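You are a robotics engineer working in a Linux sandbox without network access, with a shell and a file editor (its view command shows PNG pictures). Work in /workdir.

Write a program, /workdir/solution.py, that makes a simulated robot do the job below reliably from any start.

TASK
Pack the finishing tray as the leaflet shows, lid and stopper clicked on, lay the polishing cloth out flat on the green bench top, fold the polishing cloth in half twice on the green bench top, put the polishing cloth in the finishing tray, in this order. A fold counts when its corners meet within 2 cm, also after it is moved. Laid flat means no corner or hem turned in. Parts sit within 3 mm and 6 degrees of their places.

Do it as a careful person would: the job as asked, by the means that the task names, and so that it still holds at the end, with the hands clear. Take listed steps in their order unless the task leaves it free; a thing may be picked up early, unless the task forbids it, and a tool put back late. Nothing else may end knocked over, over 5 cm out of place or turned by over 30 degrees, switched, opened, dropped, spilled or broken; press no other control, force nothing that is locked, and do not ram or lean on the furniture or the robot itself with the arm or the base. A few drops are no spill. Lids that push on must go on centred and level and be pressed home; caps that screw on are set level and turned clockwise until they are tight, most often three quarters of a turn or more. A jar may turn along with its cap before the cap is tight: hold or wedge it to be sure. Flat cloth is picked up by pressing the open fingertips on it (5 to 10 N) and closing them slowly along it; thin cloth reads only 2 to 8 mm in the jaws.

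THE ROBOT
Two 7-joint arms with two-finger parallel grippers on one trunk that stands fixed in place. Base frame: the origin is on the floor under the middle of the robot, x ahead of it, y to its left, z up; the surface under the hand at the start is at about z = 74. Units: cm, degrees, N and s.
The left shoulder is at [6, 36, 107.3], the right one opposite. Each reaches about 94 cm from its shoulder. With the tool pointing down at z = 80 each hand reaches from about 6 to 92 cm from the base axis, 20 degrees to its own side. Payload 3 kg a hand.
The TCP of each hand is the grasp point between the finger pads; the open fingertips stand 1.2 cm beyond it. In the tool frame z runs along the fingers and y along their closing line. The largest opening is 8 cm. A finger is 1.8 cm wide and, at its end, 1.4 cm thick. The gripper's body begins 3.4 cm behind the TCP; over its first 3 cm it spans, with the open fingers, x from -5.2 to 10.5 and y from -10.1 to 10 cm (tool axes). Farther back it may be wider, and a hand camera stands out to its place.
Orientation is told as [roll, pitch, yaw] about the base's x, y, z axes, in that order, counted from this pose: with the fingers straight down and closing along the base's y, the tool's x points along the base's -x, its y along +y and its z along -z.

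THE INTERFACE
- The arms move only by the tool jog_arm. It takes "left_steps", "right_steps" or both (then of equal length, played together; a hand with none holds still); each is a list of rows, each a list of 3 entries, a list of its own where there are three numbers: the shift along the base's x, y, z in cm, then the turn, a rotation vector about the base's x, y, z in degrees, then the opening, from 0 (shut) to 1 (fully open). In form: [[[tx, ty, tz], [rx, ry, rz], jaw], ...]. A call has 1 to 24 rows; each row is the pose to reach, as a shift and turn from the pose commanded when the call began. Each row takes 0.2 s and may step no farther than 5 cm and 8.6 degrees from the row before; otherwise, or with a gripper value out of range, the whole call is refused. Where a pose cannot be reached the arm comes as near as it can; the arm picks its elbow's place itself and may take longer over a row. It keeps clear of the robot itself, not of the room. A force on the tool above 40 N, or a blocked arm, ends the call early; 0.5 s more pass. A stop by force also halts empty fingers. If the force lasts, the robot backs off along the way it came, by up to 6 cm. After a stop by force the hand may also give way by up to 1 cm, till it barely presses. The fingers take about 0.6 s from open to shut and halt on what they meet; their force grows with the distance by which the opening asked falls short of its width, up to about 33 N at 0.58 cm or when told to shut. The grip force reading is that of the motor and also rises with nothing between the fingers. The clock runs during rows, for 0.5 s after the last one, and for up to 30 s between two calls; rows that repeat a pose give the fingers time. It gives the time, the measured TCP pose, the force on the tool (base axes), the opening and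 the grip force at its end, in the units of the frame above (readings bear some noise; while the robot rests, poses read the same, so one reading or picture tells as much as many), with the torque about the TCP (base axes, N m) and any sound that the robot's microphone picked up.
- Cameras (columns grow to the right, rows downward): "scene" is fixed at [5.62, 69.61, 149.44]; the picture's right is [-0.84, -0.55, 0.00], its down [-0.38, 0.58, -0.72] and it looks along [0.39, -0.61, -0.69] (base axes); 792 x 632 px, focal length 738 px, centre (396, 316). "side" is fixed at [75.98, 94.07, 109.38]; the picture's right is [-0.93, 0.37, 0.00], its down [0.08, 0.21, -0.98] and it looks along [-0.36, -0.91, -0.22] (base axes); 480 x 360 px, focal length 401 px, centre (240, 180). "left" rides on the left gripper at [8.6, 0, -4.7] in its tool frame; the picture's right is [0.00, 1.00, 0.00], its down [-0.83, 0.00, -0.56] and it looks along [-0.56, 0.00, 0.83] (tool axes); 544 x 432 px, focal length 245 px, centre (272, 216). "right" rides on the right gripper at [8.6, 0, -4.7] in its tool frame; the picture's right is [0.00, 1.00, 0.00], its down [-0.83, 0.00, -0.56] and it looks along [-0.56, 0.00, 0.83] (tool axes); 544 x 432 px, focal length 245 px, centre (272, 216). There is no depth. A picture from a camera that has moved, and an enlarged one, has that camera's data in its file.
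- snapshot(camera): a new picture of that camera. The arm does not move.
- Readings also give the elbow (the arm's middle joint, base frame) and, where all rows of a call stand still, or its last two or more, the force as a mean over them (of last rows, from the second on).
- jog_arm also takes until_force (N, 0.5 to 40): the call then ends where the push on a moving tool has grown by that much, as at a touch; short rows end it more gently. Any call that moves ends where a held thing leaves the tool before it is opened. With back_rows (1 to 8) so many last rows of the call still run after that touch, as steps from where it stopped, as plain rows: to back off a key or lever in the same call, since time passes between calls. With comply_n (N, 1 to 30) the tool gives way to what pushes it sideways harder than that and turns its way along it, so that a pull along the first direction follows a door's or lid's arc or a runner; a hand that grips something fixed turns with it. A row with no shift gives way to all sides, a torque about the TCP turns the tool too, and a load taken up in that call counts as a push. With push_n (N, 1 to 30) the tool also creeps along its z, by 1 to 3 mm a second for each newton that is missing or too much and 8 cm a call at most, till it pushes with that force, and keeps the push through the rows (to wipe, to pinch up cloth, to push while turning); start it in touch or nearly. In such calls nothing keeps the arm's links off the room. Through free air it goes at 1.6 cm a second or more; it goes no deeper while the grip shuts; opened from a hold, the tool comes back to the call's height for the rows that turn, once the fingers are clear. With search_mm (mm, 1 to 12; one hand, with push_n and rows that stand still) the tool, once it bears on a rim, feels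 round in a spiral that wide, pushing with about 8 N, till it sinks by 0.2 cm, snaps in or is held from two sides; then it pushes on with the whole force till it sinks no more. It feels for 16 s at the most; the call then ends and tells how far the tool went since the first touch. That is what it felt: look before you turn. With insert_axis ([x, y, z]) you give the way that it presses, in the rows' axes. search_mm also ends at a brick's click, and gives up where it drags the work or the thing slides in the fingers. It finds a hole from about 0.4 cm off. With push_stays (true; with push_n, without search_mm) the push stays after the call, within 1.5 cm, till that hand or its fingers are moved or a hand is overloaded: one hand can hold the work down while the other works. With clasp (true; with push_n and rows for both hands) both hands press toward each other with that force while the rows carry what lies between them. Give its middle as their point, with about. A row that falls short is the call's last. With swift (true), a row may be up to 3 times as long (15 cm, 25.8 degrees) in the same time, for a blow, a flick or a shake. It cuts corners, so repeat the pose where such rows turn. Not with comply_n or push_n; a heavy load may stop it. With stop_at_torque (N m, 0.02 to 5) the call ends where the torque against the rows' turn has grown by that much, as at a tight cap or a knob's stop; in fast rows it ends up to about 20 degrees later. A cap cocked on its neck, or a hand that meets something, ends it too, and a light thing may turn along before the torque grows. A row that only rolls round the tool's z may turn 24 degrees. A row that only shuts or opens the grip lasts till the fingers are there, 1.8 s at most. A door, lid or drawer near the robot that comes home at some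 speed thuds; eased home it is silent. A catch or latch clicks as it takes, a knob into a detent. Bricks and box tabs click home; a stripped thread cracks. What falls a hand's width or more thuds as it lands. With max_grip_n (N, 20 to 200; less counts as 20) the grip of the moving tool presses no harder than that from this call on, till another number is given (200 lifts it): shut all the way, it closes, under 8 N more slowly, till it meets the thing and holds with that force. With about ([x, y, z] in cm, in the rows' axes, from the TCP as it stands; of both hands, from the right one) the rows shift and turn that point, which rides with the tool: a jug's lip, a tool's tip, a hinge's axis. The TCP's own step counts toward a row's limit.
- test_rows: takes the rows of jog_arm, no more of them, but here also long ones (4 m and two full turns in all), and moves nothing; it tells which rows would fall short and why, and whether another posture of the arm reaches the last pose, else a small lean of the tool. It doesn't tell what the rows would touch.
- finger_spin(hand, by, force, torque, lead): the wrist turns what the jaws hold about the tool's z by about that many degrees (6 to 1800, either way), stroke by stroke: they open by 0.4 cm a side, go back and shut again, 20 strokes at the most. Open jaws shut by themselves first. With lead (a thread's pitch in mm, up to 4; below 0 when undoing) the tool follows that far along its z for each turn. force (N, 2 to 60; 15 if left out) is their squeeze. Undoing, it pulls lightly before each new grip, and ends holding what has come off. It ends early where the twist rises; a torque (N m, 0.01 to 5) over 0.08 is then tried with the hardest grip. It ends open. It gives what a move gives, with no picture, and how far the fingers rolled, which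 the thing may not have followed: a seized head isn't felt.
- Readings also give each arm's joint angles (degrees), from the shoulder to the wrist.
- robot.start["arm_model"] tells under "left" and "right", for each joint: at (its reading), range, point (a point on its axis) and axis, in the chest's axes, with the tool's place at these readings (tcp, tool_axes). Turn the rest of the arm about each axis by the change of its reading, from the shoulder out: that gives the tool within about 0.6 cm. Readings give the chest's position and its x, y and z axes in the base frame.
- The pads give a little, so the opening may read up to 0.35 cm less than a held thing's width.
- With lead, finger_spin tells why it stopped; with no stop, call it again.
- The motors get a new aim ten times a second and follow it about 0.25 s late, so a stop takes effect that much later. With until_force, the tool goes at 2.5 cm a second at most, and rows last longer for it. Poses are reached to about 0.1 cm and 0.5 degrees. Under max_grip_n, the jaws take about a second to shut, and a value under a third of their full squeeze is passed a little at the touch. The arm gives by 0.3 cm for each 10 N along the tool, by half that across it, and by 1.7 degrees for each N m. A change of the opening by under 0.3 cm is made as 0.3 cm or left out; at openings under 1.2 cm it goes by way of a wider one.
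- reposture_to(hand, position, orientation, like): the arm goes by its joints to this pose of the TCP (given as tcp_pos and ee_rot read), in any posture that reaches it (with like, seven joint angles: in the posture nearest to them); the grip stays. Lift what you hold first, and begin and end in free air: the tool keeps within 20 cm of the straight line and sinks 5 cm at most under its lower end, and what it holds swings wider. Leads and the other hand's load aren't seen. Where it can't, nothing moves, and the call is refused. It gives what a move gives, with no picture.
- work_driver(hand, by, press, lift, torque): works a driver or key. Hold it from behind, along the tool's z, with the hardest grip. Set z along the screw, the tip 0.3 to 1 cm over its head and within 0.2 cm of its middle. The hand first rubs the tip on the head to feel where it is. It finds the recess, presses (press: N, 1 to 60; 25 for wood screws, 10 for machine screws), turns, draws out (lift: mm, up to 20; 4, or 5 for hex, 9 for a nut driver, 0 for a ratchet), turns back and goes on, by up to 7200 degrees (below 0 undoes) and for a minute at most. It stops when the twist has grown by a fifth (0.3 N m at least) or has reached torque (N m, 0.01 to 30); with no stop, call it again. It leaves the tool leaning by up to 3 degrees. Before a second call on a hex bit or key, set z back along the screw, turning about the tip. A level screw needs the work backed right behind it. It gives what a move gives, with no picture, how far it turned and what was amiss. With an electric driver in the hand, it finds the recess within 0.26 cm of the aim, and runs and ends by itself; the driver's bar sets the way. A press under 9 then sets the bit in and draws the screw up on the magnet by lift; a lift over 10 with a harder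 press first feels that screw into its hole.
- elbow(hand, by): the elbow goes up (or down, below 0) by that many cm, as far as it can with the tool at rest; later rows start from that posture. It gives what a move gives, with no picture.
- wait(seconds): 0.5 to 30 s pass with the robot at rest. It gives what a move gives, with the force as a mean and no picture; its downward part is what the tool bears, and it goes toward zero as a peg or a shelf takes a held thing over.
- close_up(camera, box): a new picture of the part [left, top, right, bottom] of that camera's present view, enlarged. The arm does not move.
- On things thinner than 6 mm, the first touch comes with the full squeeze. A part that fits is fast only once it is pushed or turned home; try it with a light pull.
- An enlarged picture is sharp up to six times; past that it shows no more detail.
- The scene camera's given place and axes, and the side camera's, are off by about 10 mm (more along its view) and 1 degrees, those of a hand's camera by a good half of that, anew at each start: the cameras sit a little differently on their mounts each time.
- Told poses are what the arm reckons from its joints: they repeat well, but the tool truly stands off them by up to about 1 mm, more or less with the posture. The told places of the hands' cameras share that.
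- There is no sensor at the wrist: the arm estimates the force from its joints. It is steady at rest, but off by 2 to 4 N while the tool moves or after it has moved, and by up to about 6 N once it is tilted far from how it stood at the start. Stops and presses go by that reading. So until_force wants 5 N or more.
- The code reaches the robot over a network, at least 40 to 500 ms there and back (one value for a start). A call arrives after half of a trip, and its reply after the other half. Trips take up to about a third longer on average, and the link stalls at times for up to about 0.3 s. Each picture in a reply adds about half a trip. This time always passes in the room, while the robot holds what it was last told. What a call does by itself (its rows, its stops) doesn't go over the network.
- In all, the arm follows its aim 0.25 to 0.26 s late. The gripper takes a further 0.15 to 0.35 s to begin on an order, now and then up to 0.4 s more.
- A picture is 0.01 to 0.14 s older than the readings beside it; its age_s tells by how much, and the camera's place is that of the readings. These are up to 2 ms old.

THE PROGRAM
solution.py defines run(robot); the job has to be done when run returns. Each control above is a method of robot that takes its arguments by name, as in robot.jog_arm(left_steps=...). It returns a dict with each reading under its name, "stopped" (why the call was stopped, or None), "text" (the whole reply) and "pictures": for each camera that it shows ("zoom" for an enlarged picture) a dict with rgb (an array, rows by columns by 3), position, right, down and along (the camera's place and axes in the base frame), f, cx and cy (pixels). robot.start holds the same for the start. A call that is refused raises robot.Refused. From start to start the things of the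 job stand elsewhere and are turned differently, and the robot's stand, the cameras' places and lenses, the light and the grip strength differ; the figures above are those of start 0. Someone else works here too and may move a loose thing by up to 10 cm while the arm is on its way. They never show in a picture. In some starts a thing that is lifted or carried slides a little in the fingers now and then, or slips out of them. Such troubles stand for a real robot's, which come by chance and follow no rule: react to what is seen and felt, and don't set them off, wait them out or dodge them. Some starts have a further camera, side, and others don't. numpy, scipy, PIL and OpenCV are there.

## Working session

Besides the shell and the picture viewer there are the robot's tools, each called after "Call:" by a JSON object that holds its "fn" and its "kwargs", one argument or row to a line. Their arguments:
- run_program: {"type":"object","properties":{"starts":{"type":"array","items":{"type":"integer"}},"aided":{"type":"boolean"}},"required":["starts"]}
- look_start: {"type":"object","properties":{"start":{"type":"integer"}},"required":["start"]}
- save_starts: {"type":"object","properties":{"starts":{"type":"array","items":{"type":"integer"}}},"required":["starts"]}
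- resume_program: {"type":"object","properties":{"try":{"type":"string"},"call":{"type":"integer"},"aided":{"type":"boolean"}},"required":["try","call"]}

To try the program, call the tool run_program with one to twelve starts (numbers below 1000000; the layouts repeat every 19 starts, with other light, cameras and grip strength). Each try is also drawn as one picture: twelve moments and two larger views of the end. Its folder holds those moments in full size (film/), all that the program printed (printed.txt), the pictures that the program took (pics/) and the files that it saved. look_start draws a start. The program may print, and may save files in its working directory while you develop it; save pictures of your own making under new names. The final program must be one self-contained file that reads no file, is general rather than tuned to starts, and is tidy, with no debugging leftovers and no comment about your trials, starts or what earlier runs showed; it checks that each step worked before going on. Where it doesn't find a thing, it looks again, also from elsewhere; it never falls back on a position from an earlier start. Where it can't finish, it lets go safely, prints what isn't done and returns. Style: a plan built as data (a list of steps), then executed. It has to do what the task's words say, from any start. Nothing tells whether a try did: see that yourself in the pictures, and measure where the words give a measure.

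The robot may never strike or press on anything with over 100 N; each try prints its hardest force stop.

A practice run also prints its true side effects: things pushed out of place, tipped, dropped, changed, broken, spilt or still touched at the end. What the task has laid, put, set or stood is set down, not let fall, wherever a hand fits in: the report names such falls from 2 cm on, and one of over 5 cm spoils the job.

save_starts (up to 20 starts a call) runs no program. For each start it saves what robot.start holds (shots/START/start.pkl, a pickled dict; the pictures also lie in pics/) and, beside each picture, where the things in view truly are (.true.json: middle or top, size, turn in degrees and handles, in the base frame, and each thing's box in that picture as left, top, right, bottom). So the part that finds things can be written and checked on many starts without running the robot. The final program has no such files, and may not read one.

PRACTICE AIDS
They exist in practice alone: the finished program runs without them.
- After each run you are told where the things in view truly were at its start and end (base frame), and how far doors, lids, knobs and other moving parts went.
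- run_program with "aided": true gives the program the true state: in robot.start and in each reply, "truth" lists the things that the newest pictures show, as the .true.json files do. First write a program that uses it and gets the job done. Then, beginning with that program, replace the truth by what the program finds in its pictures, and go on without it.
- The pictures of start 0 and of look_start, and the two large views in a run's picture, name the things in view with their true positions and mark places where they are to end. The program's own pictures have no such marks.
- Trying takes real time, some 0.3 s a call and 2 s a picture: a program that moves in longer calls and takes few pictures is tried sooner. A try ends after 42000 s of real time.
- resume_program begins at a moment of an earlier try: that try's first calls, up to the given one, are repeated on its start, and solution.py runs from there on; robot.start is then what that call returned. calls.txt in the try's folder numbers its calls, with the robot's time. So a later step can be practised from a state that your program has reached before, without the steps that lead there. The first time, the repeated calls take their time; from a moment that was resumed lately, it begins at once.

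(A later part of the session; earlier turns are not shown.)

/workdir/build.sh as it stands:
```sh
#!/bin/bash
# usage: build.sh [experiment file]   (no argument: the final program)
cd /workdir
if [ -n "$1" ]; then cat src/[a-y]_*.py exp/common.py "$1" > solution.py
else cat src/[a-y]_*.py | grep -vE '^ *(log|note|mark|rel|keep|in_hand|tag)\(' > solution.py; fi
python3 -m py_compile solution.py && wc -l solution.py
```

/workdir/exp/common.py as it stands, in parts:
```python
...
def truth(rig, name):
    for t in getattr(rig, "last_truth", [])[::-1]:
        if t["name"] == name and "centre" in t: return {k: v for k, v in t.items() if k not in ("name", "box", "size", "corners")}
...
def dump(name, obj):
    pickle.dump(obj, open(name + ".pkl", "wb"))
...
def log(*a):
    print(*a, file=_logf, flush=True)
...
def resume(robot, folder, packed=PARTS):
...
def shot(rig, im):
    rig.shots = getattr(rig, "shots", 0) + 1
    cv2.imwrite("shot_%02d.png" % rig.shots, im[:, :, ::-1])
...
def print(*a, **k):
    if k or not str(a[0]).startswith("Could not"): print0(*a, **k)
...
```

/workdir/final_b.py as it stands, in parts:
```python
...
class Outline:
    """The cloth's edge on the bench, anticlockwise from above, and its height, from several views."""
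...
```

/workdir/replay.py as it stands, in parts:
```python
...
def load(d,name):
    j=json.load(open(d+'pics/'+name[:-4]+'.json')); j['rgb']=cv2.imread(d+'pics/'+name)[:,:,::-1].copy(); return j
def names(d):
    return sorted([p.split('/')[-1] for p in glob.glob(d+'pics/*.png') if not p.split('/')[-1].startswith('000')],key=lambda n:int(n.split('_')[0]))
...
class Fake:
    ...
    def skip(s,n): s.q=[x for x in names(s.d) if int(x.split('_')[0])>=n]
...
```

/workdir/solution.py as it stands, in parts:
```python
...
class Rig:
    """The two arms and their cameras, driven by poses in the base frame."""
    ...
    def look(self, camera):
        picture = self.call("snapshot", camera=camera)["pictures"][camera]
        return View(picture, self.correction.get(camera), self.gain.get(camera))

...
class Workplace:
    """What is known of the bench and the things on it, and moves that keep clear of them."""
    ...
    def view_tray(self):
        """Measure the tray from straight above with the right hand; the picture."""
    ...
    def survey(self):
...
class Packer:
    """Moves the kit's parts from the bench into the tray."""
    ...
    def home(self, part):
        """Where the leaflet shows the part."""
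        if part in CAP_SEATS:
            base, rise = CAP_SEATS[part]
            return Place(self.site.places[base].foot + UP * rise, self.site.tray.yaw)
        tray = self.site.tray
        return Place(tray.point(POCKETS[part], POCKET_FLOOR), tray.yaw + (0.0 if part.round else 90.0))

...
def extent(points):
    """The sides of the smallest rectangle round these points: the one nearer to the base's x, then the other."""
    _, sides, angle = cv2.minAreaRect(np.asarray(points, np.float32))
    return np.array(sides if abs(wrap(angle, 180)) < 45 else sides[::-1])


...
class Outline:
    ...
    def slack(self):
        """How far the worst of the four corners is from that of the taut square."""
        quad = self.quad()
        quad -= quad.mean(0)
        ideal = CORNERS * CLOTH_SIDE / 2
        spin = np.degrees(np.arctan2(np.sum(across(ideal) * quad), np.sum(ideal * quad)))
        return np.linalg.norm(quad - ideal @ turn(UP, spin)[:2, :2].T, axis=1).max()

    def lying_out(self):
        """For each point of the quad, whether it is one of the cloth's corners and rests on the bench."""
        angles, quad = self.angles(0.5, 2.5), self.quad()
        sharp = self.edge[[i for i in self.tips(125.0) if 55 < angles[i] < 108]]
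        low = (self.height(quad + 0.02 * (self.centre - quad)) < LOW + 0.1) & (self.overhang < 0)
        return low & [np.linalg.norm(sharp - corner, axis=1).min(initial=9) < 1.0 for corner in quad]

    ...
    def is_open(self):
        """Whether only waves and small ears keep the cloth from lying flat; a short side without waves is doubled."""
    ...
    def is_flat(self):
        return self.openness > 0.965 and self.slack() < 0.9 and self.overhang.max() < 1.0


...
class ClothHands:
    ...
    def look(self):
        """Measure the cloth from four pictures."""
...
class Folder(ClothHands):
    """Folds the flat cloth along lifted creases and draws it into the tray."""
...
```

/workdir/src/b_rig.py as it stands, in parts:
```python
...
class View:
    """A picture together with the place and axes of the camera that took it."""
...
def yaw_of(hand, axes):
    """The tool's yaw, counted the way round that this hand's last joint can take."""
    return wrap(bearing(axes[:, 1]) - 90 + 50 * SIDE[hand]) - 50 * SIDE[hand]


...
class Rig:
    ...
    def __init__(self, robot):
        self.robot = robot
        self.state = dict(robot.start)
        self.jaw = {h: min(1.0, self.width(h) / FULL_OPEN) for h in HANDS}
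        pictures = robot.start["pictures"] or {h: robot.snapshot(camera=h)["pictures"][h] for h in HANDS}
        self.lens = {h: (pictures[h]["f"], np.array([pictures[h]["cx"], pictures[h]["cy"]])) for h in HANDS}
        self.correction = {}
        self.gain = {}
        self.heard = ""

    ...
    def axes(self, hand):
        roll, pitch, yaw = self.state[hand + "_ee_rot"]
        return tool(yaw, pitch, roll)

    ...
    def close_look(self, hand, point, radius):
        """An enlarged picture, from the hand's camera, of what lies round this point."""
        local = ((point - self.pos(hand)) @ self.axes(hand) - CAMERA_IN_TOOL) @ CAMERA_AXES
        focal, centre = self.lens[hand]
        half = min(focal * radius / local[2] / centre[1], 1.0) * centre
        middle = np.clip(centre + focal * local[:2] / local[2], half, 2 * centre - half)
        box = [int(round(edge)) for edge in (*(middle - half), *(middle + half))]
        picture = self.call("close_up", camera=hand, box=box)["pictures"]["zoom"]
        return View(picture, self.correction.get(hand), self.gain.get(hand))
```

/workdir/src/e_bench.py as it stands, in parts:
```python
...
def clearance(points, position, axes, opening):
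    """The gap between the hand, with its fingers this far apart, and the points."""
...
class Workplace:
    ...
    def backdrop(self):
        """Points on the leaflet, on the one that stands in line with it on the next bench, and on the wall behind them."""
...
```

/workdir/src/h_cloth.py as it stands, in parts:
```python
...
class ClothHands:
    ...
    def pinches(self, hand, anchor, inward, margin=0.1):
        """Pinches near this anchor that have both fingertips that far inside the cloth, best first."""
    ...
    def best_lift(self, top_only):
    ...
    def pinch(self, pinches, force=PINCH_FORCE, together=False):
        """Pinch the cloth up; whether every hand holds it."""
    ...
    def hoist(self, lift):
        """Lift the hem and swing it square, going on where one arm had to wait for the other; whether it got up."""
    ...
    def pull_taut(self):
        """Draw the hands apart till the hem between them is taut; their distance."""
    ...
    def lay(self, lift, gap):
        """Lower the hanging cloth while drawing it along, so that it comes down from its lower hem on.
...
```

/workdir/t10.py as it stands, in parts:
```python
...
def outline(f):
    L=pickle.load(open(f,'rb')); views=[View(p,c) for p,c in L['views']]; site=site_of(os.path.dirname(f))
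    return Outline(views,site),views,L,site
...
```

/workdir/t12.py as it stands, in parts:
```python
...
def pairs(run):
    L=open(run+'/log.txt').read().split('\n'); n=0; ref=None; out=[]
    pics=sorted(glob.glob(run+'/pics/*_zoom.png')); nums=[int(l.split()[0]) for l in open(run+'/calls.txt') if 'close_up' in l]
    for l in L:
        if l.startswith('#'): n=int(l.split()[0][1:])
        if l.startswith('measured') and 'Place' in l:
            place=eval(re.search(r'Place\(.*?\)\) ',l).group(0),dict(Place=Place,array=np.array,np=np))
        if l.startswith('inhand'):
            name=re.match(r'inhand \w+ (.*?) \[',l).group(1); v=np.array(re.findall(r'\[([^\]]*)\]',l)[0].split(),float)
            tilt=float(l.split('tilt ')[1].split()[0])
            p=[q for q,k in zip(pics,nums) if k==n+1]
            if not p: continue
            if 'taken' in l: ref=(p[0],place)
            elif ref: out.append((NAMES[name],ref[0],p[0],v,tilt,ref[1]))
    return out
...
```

View /workdir/v/ends203.png

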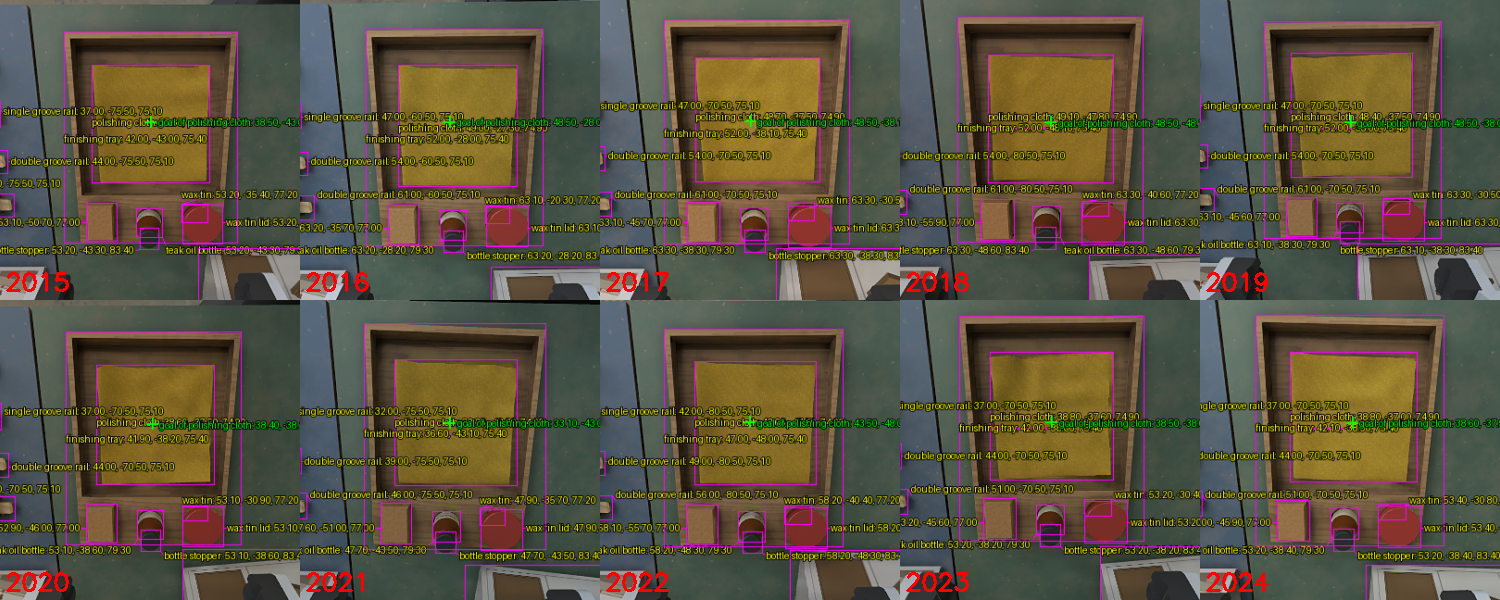

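View /workdir/v/looks2023.png

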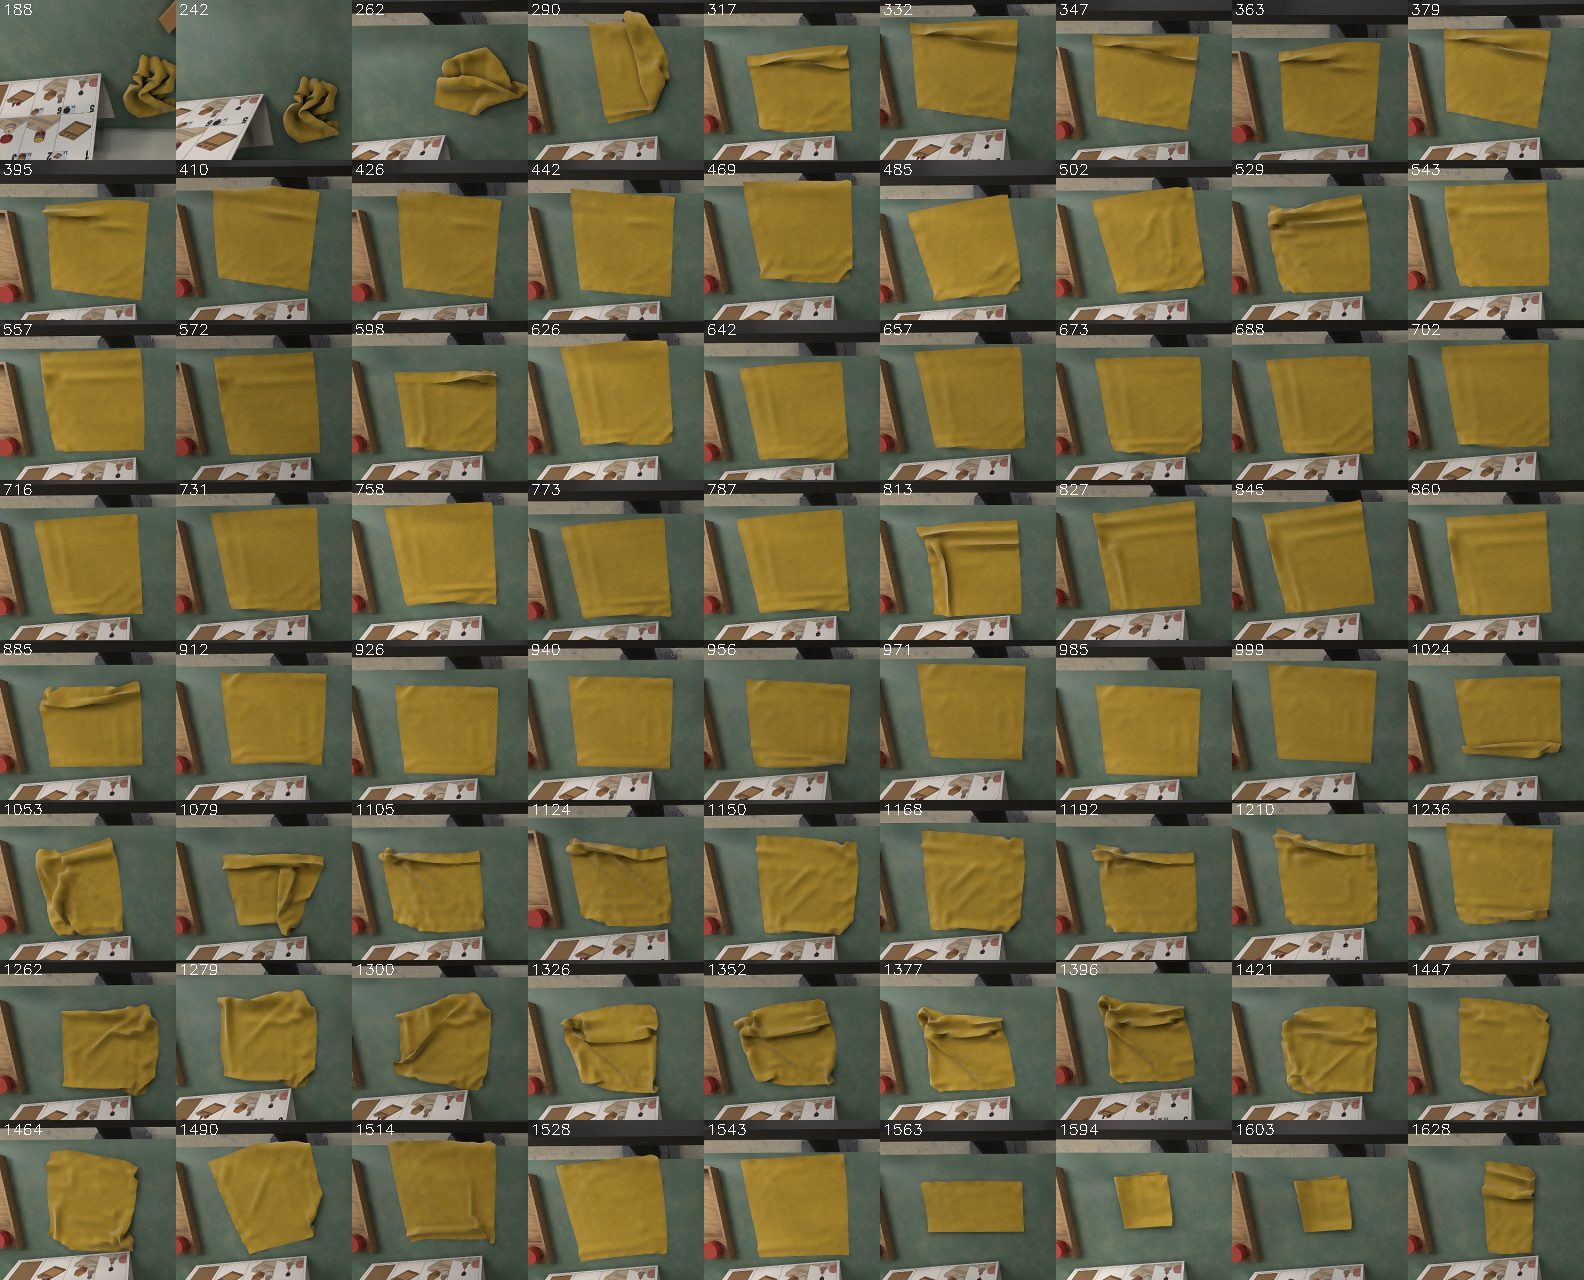

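View /workdir/runs/203_start2021/film.png

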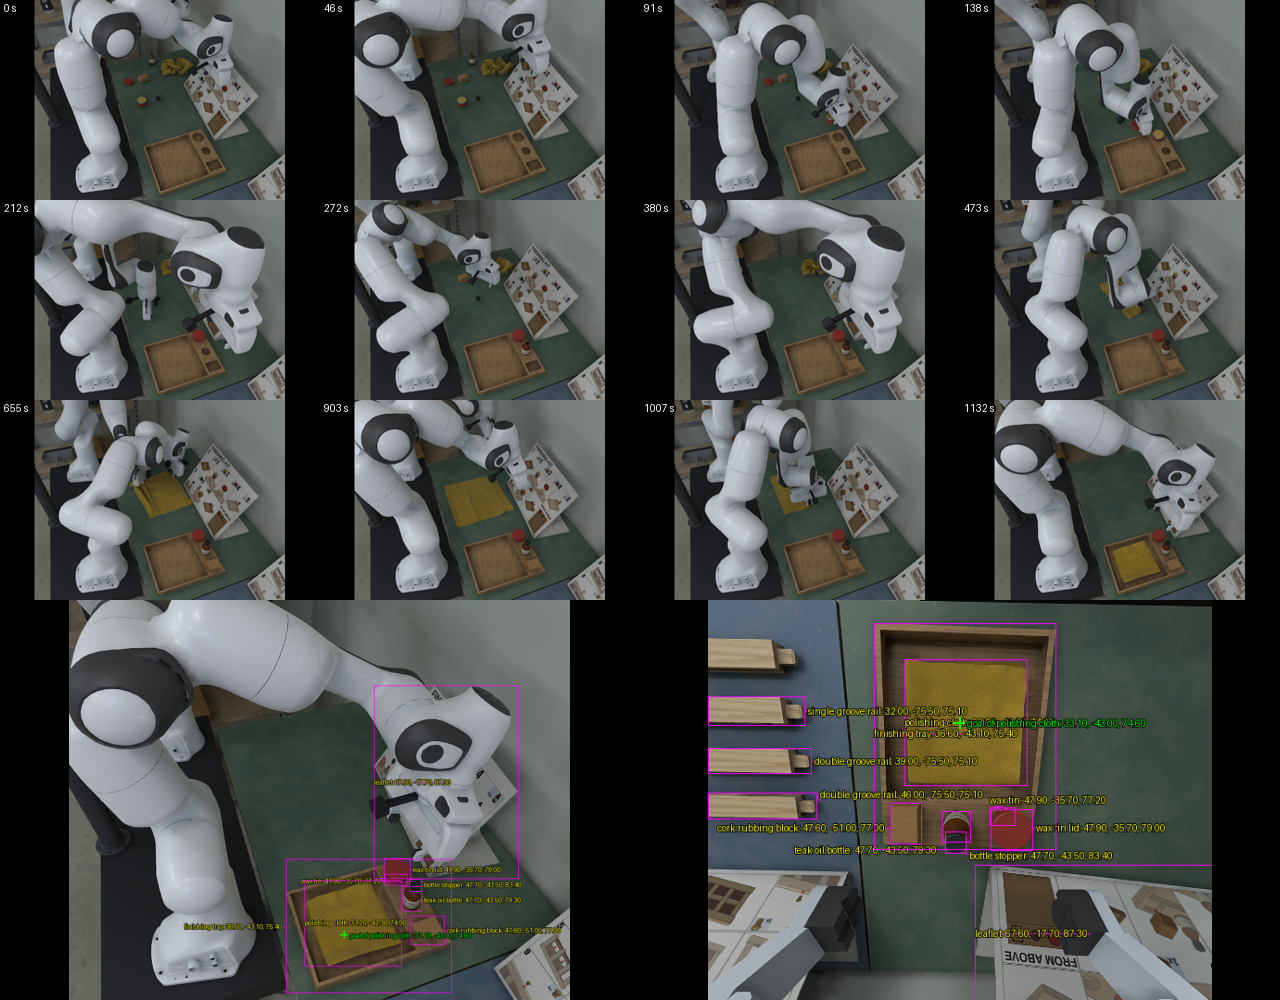

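```bash
cd /workdir && grep -n 'def is_flat' -B42 -A8 solution.py | cut -c1-150; cat > m.py <<'E'
import replay,final_b,numpy as np,cv2,pickle
replay.S=S=final_b
from replay import *
S=final_b
def looks(d):
    N=names(d)
    return [int(N[i].split('_')[0]) for i in range(len(N)-3) if [n.split('_')[1] for n in N[i:i+4]]==['left.png','right.png']*2 and int(N[i].split('_')[0])>200 and int(N[i+2].split('_')[0])-int(N[i].split('_')[0])<6]
def setup(d):
    R=Fake(d); rig=S.Rig(R); site=S.Workplace(rig); site.survey(); site.view_tray()
    pickle.dump(dict(corr=rig.correction, gain=rig.gain, bench=site.bench, leaflet=site.leaflet, tray=(site.tray.foot, site.tray.yaw), n=0, lens=rig.lens, side=False),open(d+'site.pkl','wb'))
    pk=S.Packer(site); site.places={p:pk.home(p) for p in S.PARTS}; site.heap=np.zeros((0,3)); return R,rig,site
if __name__=='__main__':
    d='runs/203_start2023/'; R,rig,site=setup(d); print(site.leaflet,site.bench)
    for n in looks(d):
        if not (400<n<1000 or 1500<n<1550 or 1860<n<1900): continue
        R.skip(n); f=S.Folder(site); f.where=f.middle; o=f.look()
        print(n,'A%.3f slack %.2f'%(o.openness,o.slack()),o.lying_out().astype(int),np.round(o.overhang,1),S.extent(o.edge).round(1),o.is_open(),o.is_flat())
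E
cp m.py offl.py; ./py offl.py
```

```text
1725-        picks = [int(np.argmax(self.edge @ heading(a))) for a in (225, 315, 45, 135)]
1726-        for k in list(range(4)) * 3:
1727-            before, after = self.edge[picks[k - 1]], self.edge[picks[(k + 1) % 4]]
1728-            picks[k] = int(np.argmax(self.edge @ across(before - after)))
1729-        first = int(np.argmax((self.edge[picks] - self.centre) @ heading(225)))
1730-        return self.edge[np.roll(picks, -first)]
1731-
1732-    def rim(self, start, way):
1733-        """Where the edge crosses the ray from this point inside."""
1734-        offsets = self.edge - start
1735-        return self.edge[np.argmin(np.abs(offsets @ across(way)) + 100 * (offsets @ way < 0))]
1736-
1737-    def slack(self):
1738-        """How far the worst of the four corners is from that of the taut square."""
1739-        quad = self.quad()
1740-        quad -= quad.mean(0)
1741-        ideal = CORNERS * CLOTH_SIDE / 2
1742-        spin = np.degrees(np.arctan2(np.sum(across(ideal) * quad), np.sum(ideal * quad)))
1743-        return np.linalg.norm(quad - ideal @ turn(UP, spin)[:2, :2].T, axis=1).max()
1744-
1745-    def lying_out(self):
1746-        """For each point of the quad, whether it is one of the cloth's corners and rests on the bench."""
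1747-        angles, quad = self.angles(0.5, 2.5), self.quad()
1748-        sharp = self.edge[[i for i in self.tips(125.0) if 55 < angles[i] < 108]]
1749-        low = (self.height(quad + 0.02 * (self.centre - quad)) < LOW + 0.1) & (self.overhang < 0)
1750-        return low & [np.linalg.norm(sharp - corner, axis=1).min(initial=9) < 1.0 for corner in quad]
1751-
1752-    def frame(self):
1753-        """The corners of the smallest rectangle round the cloth, in the order of the quad."""
1754-        box = cv2.boxPoints(cv2.minAreaRect(self.edge.astype(np.float32))).astype(float)
1755-        return box[np.linalg.norm(self.quad()[:, None] - box, axis=-1).argmin(1)]
1756-
1757-    def is_open(self):
1758-        """Whether only waves and small ears keep the cloth from lying flat; a short side without waves is doubled."""
1759-        quad, out = self.quad(), self.lying_out()
1760-        for k in np.flatnonzero(out & np.roll(out, 1)):
1761-            side = np.linspace(quad[k - 1], quad[k], 60) * 0.9 + self.centre * 0.1
1762-            if np.linalg.norm(quad[k] - quad[k - 1]) < CLOTH_SIDE - 2 and self.height(side).max() < LOW + 0.2:
1763-                return False
1764-        out |= self.overhang > 0
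1765-        return self.openness > 0.82 and out.sum() > 1 and (out | (np.linalg.norm(self.frame() - quad, axis=1) < 4.5)).all()
1766-
1767:    def is_flat(self):
1768-        return self.openness > 0.965 and self.slack() < 0.9 and self.overhang.max() < 1.0
1769-
1770-
1771-# ---------------------------------------------------------------- handling the cloth
1772-
1773-PINCH_OPENING = 4.2
1774-EAR_OPENING = 3.6
1775-PINCH_FORCE = 7.0
[[ 62.46 -30.  ]
 [ 58.73  13.  ]] (array([ 22.5, -55. ]), array([84.5 , 44.75]))
410 A0.934 slack 2.78 [0 1 1 1] [  0.3 -28.  -32.6  -0.8] [32.8 33.6] True False
426 A0.978 slack 1.22 [0 1 1 1] [  1.9 -29.9 -33.9  -1.4] [33.3 33.5] True False
442 A0.985 slack 0.85 [0 1 1 1] [  1.1 -31.5 -33.9  -1.3] [33.4 33.6] True False
469 A0.947 slack 1.93 [0 1 0 0] [  0.9 -29.5 -29.2   0.7] [32.6 34.1] True False
485 A0.955 slack 1.71 [1 1 1 0] [ -4.3 -34.6 -30.1   1. ] [32.9 33.7] False False
502 A0.944 slack 1.61 [1 1 1 0] [ -2.9 -33.8 -30.4   0.7] [33.  32.7] False False
529 A0.875 slack 3.34 [1 1 1 1] [ -5.7 -34.2 -33.7  -2.4] [31.9 33.3] True False
543 A0.970 slack 1.45 [1 1 1 1] [ -1.7 -33.6 -33.1  -0.7] [33.  33.4] True False
557 A0.974 slack 1.36 [1 1 1 1] [ -1.4 -33.1 -32.8  -0.1] [33.1 33.4] True False
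572 A0.980 slack 1.34 [1 1 1 1] [ -2.5 -34.6 -33.6  -1. ] [33.3 33.6] False False
598 A0.786 slack 4.21 [1 1 1 1] [ -7.7 -32.9 -34.2  -7.6] [27.5 32.9] False False
626 A0.968 slack 1.43 [1 1 1 0] [ -0.2 -31.5 -30.4   1.1] [33.7 33.4] True False
642 A0.965 slack 1.38 [1 1 1 1] [ -3.6 -34.7 -33.9  -1.8] [33.3 33.6] True False
657 A0.978 slack 1.53 [1 1 1 1] [ -2.1 -33.2 -33.1  -0.8] [33.4 33.6] True False
673 A0.956 slack 2.24 [1 1 1 1] [ -3.2 -33.5 -33.9  -2.9] [32.8 33.7] True False
688 A0.964 slack 1.64 [1 1 1 1] [ -4.5 -35.2 -35.9  -3.7] [32.8 33.5] True False
702 A0.984 slack 1.34 [1 1 1 1] [ -1.8 -32.9 -33.9  -1.1] [33.3 33.7] True False
716 A0.973 slack 1.50 [1 1 1 1] [ -3.5 -34.4 -34.5  -1.9] [33.1 33.6] True False
731 A0.987 slack 1.59 [1 1 1 1] [ -2.1 -33.3 -34.   -0.9] [33.6 33.7] True False
758 A0.957 slack 1.47 [1 1 1 0] [ -0.9 -31.9 -31.6   0.7] [32.9 33.9] True False
773 A0.961 slack 1.48 [1 1 1 1] [ -3.8 -34.8 -33.9  -1.3] [33.5 33.5] True False
787 A0.961 slack 1.56 [1 1 1 1] [ -3.8 -34.7 -33.9  -1.3] [33.4 33.6] True False
813 A0.869 slack 2.65 [0 1 1 1] [ -6.5 -35.6 -34.9  -4. ] [31.7 32.4] True False
827 A0.954 slack 2.25 [0 1 1 1] [ -4.7 -36.2 -33.8  -1.1] [33.7 33.1] True False
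845 A0.965 slack 1.40 [1 1 1 0] [ -3.4 -35.9 -31.8   0.5] [33.6 33.1] True False
860 A0.973 slack 1.48 [1 1 1 1] [ -3.6 -35.9 -34.6  -1.8] [33.4 33.6] False False
885 A0.792 slack 4.84 [0 1 1 0] [ -7.  -32.6 -31.8  -4.9] [27.4 33.8] False False
912 A0.877 slack 2.37 [1 1 1 1] [ -1.9 -31.4 -31.6  -2.4] [30.1 33.8] True False
926 A0.897 slack 2.28 [1 1 1 1] [ -4.5 -33.8 -34.6  -5.2] [29.9 34.2] True False
940 A0.898 slack 2.22 [1 1 1 1] [ -4.4 -33.7 -34.5  -5.3] [29.9 34.2] False False
956 A0.843 slack 4.24 [1 1 0 1] [ -5.4 -33.7 -32.8  -7.2] [29.2 34.1] True False
971 A0.902 slack 2.29 [1 1 1 1] [ -1.4 -30.4 -31.7  -2.3] [30.2 33.8] True False
985 A0.907 slack 2.03 [1 1 1 1] [ -4.1 -33.7 -34.7  -5.3] [30.2 33.9] True False
999 A0.908 slack 1.99 [1 1 1 1] [ -1.  -30.5 -32.1  -2.7] [30.2 34. ] True False
1514 A0.911 slack 2.40 [0 1 0 0] [  0.7 -30.8 -31.    0.2] [32.6 33.5] True False
1528 A0.977 slack 1.09 [1 1 1 0] [ -1.9 -34.3 -31.2   0.3] [33.2 33.7] True False
1543 A0.998 slack 0.53 [1 1 1 1] [ -2.3 -34.8 -33.7  -0.6] [33.7 33.6] True True
1865 A0.836 slack 3.70 [1 1 1 1] [ -5.1 -34.7 -32.7  -6.5] [30.2 33.3] True False
1879 A0.975 slack 1.07 [1 1 1 1] [ -2.3 -34.9 -32.8  -1.2] [33.3 33.5] True False
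1893 A0.994 slack 0.48 [1 1 1 1] [ -2.7 -35.5 -34.3  -1.6] [33.5 33.6] True True
```

```bash
cd /workdir && cat > m.py <<'E'
from offl import *
d='runs/203_start2021/'; L=looks(d); T=[]
N=names(d); calls=[l.split() for l in open(d+'calls.txt')]; snaps=dict(zip([int(n.split('_')[0]) for n in N],[c for c in calls if c[-1] in('snapshot','close_up')]))
for n in L:
    if not 600<float(snaps[n][1])<990: continue
    im=cv2.resize(cv2.imread(d+'pics/%03d_right.png'%(n+1)),(408,324),interpolation=cv2.INTER_AREA); cv2.putText(im,'%d call %s'%(n,snaps[n][0]),(2,18),0,0.6,(255,255,255),2); T.append(im)
T+=[T[0]*0]*(-len(T)%4)
cv2.imwrite('v/looks2021.png',np.vstack([np.hstack(T[i:i+4]) for i in range(0,len(T),4)]))
E
./py m.py
```

```text
(no output)
```

View /workdir/v/looks2021.png

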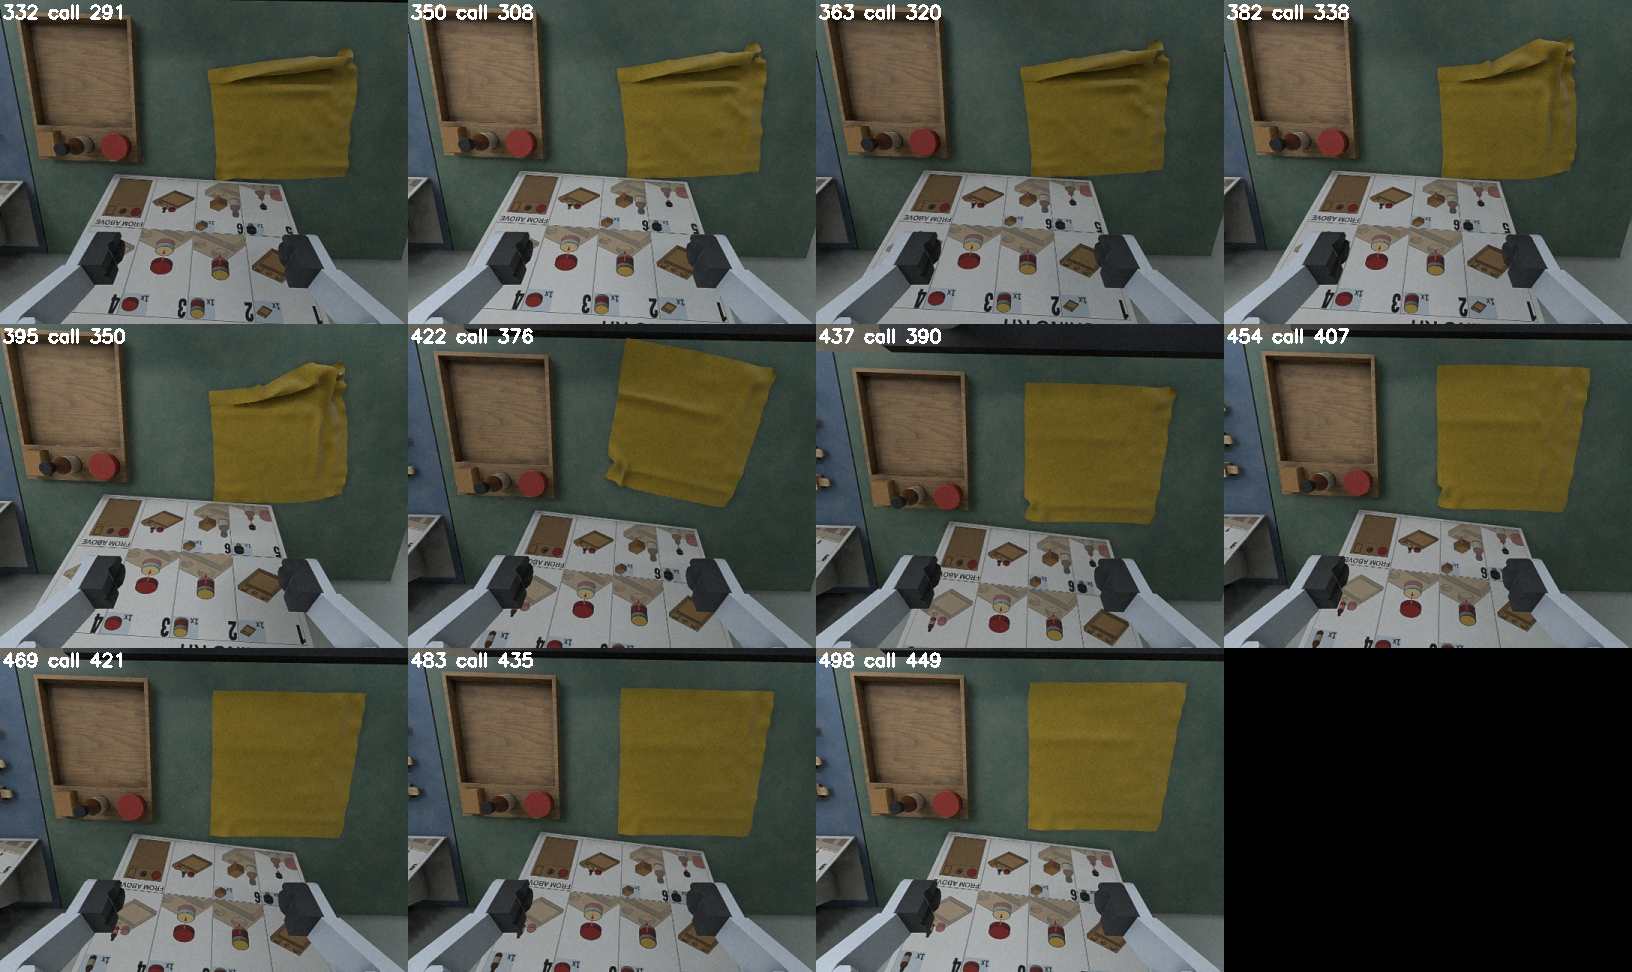

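```bash
cd /workdir && awk '$1>=350 && $1<=376' runs/203_start2021/calls.txt | paste - - - - -; cat > m.py <<'E'
from offl import *
d='runs/203_start2021/'; R,rig,site=setup(d); print(site.leaflet,site.bench); B=site.backdrop()
for top in (False,True):
    R.skip(395); f=S.Folder(site); f.where=f.middle; f.look(); R.log=[]
    lift=f.best_lift(top); print(top,lift.cost,lift.spin,lift.way,[(h,p.position,round(S.yaw_of(h,p.axes)),p.axes[:,2]) for h,p in lift.pinches.items()])
    f.pinch(lift.pinches); f.hoist(lift); f.lay(lift,f.pull_taut()); f.look()
    for st,rows in R.log:
        print('/'.join(st),*['%s %s y%.0f z%s c%.1f'%(h[0],r[-1][0],S.yaw_of(h,r[-1][1]),r[-1][1][:,2],min(S.clearance(B,*x) for x in r)) for h,r in rows.items()])
E
./py m.py
```

```text
350 773.1 s snapshot	351 773.4 s snapshot	352 775.7 s jog_arm	353 775.9 s snapshot	354 776.1 s snapshot
355 781.9 s jog_arm	356 786.2 s reposture_to	357 788.0 s jog_arm	358 790.1 s jog_arm	359 791.7 s jog_arm
360 793.4 s jog_arm	361 804.0 s jog_arm	362 810.3 s jog_arm	363 813.2 s jog_arm	364 814.3 s jog_arm
365 818.5 s jog_arm	366 819.9 s jog_arm	367 822.7 s jog_arm	368 824.3 s wait	369 828.2 s jog_arm
370 832.0 s jog_arm	371 833.5 s jog_arm	372 835.4 s jog_arm	373 838.0 s jog_arm	374 839.7 s jog_arm
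375 843.3 s jog_arm	376 843.5 s snapshot			
[[ 55.54 -39.25]
 [ 57.68   3.  ]] (array([ 17.25, -60.  ]), array([79.75, 39.75]))
False -19.987204773658974 -100.01505345405411 1 [('left', array([29.4 , 14.82, 75.49]), -80, array([-0.05,  0.25, -0.97])), ('right', array([54.08, 16.85, 75.49]), 190, array([-0.25, -0.05, -0.97]))]
pinch/touch l [ 26.4   20.82 101.  ] y-80 z[-0.05  0.25 -0.97] c30.0 r [ 51.08  10.85 101.  ] y190 z[-0.25 -0.05 -0.97] c10.0
pinch/touch l [29.4  14.82 85.  ] y-80 z[-0.05  0.25 -0.97] c23.5 r [54.08 16.85 85.  ] y190 z[-0.25 -0.05 -0.97] c5.9
pinch/touch l [29.4  14.82 76.99] y-80 z[-0.05  0.25 -0.97] c20.4 r [54.08 16.85 76.99] y190 z[-0.25 -0.05 -0.97] c4.4
pinch/touch/<genexpr>/lower l [29.4  14.82 75.54] y-80 z[-0.05  0.25 -0.97] c20.1
pinch/touch/<genexpr>/lower r [54.08 16.85 75.54] y190 z[-0.25 -0.05 -0.97] c4.3
pinch/gather/press l [29.4  14.82 75.54] y-80 z[-0.05  0.25 -0.97] c20.1
pinch/gather/press r [54.08 16.85 75.54] y190 z[-0.25 -0.05 -0.97] c4.3
pinch l [29.4  14.82 78.04] y-80 z[-0.05  0.25 -0.97] c20.4 r [54.08 16.85 78.04] y190 z[-0.25 -0.05 -0.97] c4.4
hoist l [ 38.5   12.38 117.  ] y-180 z[ 0.26  0.   -0.97] c21.1 r [ 38.5  -12.38 117.  ] y90 z[-0.    0.26 -0.97] c2.4
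pull_taut l [ 38.5   13.38 117.  ] y-180 z[ 0.26  0.   -0.97] c30.0 r [ 38.5  -13.38 117.  ] y90 z[-0.    0.26 -0.97] c28.4
lay l [ 15.    13.23 117.  ] y-180 z[ 0. -0. -1.] c30.0 r [ 15.   -13.23 117.  ] y90 z[ 0.  0. -1.] c30.0
lay l [25.2  13.23 92.09] y-180 z[-0.18 -0.   -0.98] c28.7 r [ 25.2  -13.23  92.21] y90 z[-0.18 -0.   -0.98] c27.4
lay l [47.35 13.23 77.89] y-180 z[ 0.26 -0.   -0.97] c8.9 r [ 47.35 -13.23  78.06] y90 z[ 0.26 -0.   -0.97] c4.8
lay l [46.65 13.23 75.89] y-180 z[ 0.26 -0.   -0.97] c8.8 r [ 46.65 -13.23  76.06] y90 z[ 0.26  0.   -0.97] c4.5
lay/slip_out l [46.65 16.23 75.89] y-180 z[ 0.26 -0.   -0.97] c8.8 r [ 46.65 -16.23  76.32] y90 z[ 0.26  0.   -0.97] c4.5
lay/slip_out/release l [46.65 16.23 83.99] y-180 z[ 0.26 -0.   -0.97] c10.7 r [ 46.65 -16.23  84.66] y90 z[ 0.26  0.   -0.97] c4.6
look/views_from/lift_hands l [ 46.65  16.23 102.  ] y-180 z[ 0.26 -0.   -0.97] c14.4 r [ 46.65 -16.23 102.  ] y90 z[ 0.26  0.   -0.97] c9.8
look/views_from l [ 44.84  18.   111.53] y-0 z[-0.36 -0.   -0.93] c17.9 r [ 44.84 -18.   111.53] y-0 z[-0.36  0.   -0.93] c16.0
look/views_from l [ 30.76  18.   112.6 ] y0 z[ 0.03 -0.   -1.  ] c25.5 r [ 30.76 -18.   112.6 ] y0 z[ 0.03  0.   -1.  ] c25.5
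True -22.447809072452678 -4.7752287324385065 1 [('left', array([50.23, 16.56, 75.3 ]), -85, array([ 0.,  0., -1.])), ('right', array([51.88, -5.84, 75.59]), 140, array([ 0.38, -0.32, -0.87]))]
pinch/touch l [ 47.23  22.56 101.  ] y-85 z[-0. -0. -1.] c21.7 r [ 48.88 -11.84 101.  ] y140 z[ 0.38 -0.32 -0.87] c14.9
pinch/touch l [50.23 16.56 85.  ] y-85 z[-0. -0. -1.] c11.5 r [51.88 -5.84 85.  ] y140 z[ 0.38 -0.32 -0.87] c5.4
pinch/touch l [50.23 16.56 76.8 ] y-85 z[-0. -0. -1.] c9.5 r [51.88 -5.84 77.09] y140 z[ 0.38 -0.32 -0.87] c1.9
pinch/touch/<genexpr>/lower l [50.23 16.56 75.35] y-85 z[-0. -0. -1.] c9.2
pinch/touch/<genexpr>/lower r [51.88 -5.84 75.64] y140 z[ 0.38 -0.32 -0.87] c1.3
pinch/gather/press l [50.23 16.56 75.35] y-85 z[-0. -0. -1.] c9.2
pinch/gather/press r [51.88 -5.84 75.64] y140 z[ 0.38 -0.32 -0.87] c1.3
pinch l [50.23 16.56 77.85] y-85 z[-0. -0. -1.] c9.5 r [51.88 -5.84 78.14] y140 z[ 0.38 -0.32 -0.87] c1.8
hoist l [ 38.5   11.23 117.  ] y-90 z[-0. -0. -1.] c10.7 r [ 38.5  -11.23 117.  ] y135 z[ 0.35 -0.35 -0.87] c3.8
pull_taut l [ 38.5   12.23 117.  ] y-90 z[-0. -0. -1.] c30.0 r [ 38.5  -12.23 117.  ] y135 z[ 0.35 -0.35 -0.87] c30.0
lay l [ 15.    12.08 117.  ] y-90 z[-0. -0. -1.] c30.0 r [ 15.   -12.08 117.  ] y135 z[-0. -0. -1.] c30.0
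lay l [23.8  12.08 91.02] y-90 z[-0.16 -0.   -0.99] c29.7 r [ 23.8  -12.08  91.05] y135 z[-0.16  0.   -0.99] c28.7
lay l [46.46 12.08 78.06] y-90 z[ 0.26 -0.   -0.97] c8.5 r [ 46.46 -12.08  78.11] y136 z[ 0.26  0.   -0.97] c6.0
lay l [45.76 12.08 76.06] y-90 z[ 0.26  0.   -0.97] c8.3 r [ 45.76 -12.08  76.11] y136 z[ 0.26  0.   -0.97] c5.7
lay/slip_out l [45.76 15.08 76.32] y-90 z[ 0.26  0.   -0.97] c8.3 r [ 45.76 -15.08  76.29] y136 z[ 0.26  0.   -0.97] c5.7
lay/slip_out/release l [45.76 15.08 84.66] y-90 z[ 0.26  0.   -0.97] c10.7 r [ 45.76 -15.08  84.56] y136 z[ 0.26  0.   -0.97] c5.8
look/views_from/lift_hands l [ 45.76  15.08 102.  ] y-90 z[ 0.26  0.   -0.97] c14.4 r [ 45.76 -15.08 102.  ] y136 z[ 0.26  0.   -0.97] c10.9
look/views_from l [ 44.84  18.   111.53] y0 z[-0.36 -0.   -0.93] c19.3 r [ 44.84 -18.   111.53] y0 z[-0.36 -0.   -0.93] c16.7
look/views_from l [ 30.76  18.   112.6 ] y0 z[ 0.03 -0.   -1.  ] c25.5 r [ 30.76 -18.   112.6 ] y0 z[ 0.03 -0.   -1.  ] c25.5
```

```bash
cd /workdir && cat > exp/h2.py <<'E'
def run(robot):
    rig, site, pk = resume(robot, "203_start2021")
    import json
    d = "/workdir/runs/203_start2021/pics/"
    views = []
    for n in ("395_left", "396_right", "398_left", "399_right"):
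        j = json.load(open(d + n + ".json")); j["rgb"] = cv2.imread(d + n + ".png")[:, :, ::-1].copy(); h = n[4:]
        views.append(View(j, rig.correction[h], rig.gain[h]))
    f = Folder(site); f.outline = Outline(views, site); f.where = f.outline.centre
    lift = f.best_lift(True); log(lift.cost, lift.spin, lift.way, lift.pinches)
    call = rig.call
    def watched(name, **k):
        r = call(name, **k)
        if name in ("jog_arm", "reposture_to", "elbow"):
            log("   J", r["left_joint angles"], r["right_joint angles"])
            v = rig.look("scene"); shot(rig, v.rgb); log("   leaflet", truth(rig, "leaflet"))
        return r
    rig.call = watched
    if f.pinch(lift.pinches): f.hoist(lift)
E
./build.sh exp/h2.py
```

```text
2674 solution.py
```

Call:
{"fn": "resume_program", "kwargs": {
  "try": "203_start2021",
  "call": 354,
  "aided": true
}}

```text
start 2021: the program ran to its end; ended at 820 s after 21 calls; force stops 0; side effects: polishing cloth is still touched; picture: runs/204_start2021/film.png
truly, at the start (base frame, cm): wax tin middle [29.3, -3.5, 76.0], turned -31.0 degrees; teak oil bottle middle [46.2, 30.6, 78.1], turned -26.0 degrees; cork rubbing block middle [35.7, 16.3, 75.8], turned -70.0 degrees; wax tin lid middle [26.8, 17.4, 74.6], turned 5.0 degrees; bottle stopper middle [38.8, -3.5, 75.2], turned 30.0 degrees; polishing cloth middle [60.0, 20.0, 75.9], its own corners [[54.3, 25.5, 74.1], [48.6, 17.0, 74.4], [67.7, 13.7, 74.1], [64.4, 28.4, 74.1]], 25% lying open; green bench top top [48.5, -10.0, 74.0], turned -90.0 degrees; finishing tray top [33.5, -43.0, 74.6], turned -90.0 degrees; leaflet middle [66.1, -18.1, 87.3], turned -93.0 degrees; finishing tray middle [37.0, -43.0, 75.4], turned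 -90.0 degrees
truly, at the end (base frame, cm): wax tin middle [47.9, -35.7, 77.2], turned -40.0 degrees; teak oil bottle middle [47.7, -43.5, 79.3], turned -71.0 degrees; cork rubbing block middle [47.6, -51.0, 77.0], turned -91.0 degrees; wax tin lid middle [47.9, -35.7, 79.0], turned 7.0 degrees; bottle stopper middle [47.7, -43.5, 83.4], turned -6.0 degrees; polishing cloth middle [38.3, -0.2, 104.5], its own corners [[41.4, 15.2, 116.1], [35.3, 14.6, 90.2], [37.1, -14.9, 88.7], [43.3, -15.9, 114.0]], 13% lying open; green bench top top [48.5, -10.0, 74.0], turned -90.0 degrees; finishing tray top [33.1, -43.0, 74.6], turned -91.0 degrees; leaflet middle [66.1, -18.1, 87.3], turned -93.0 degrees
```

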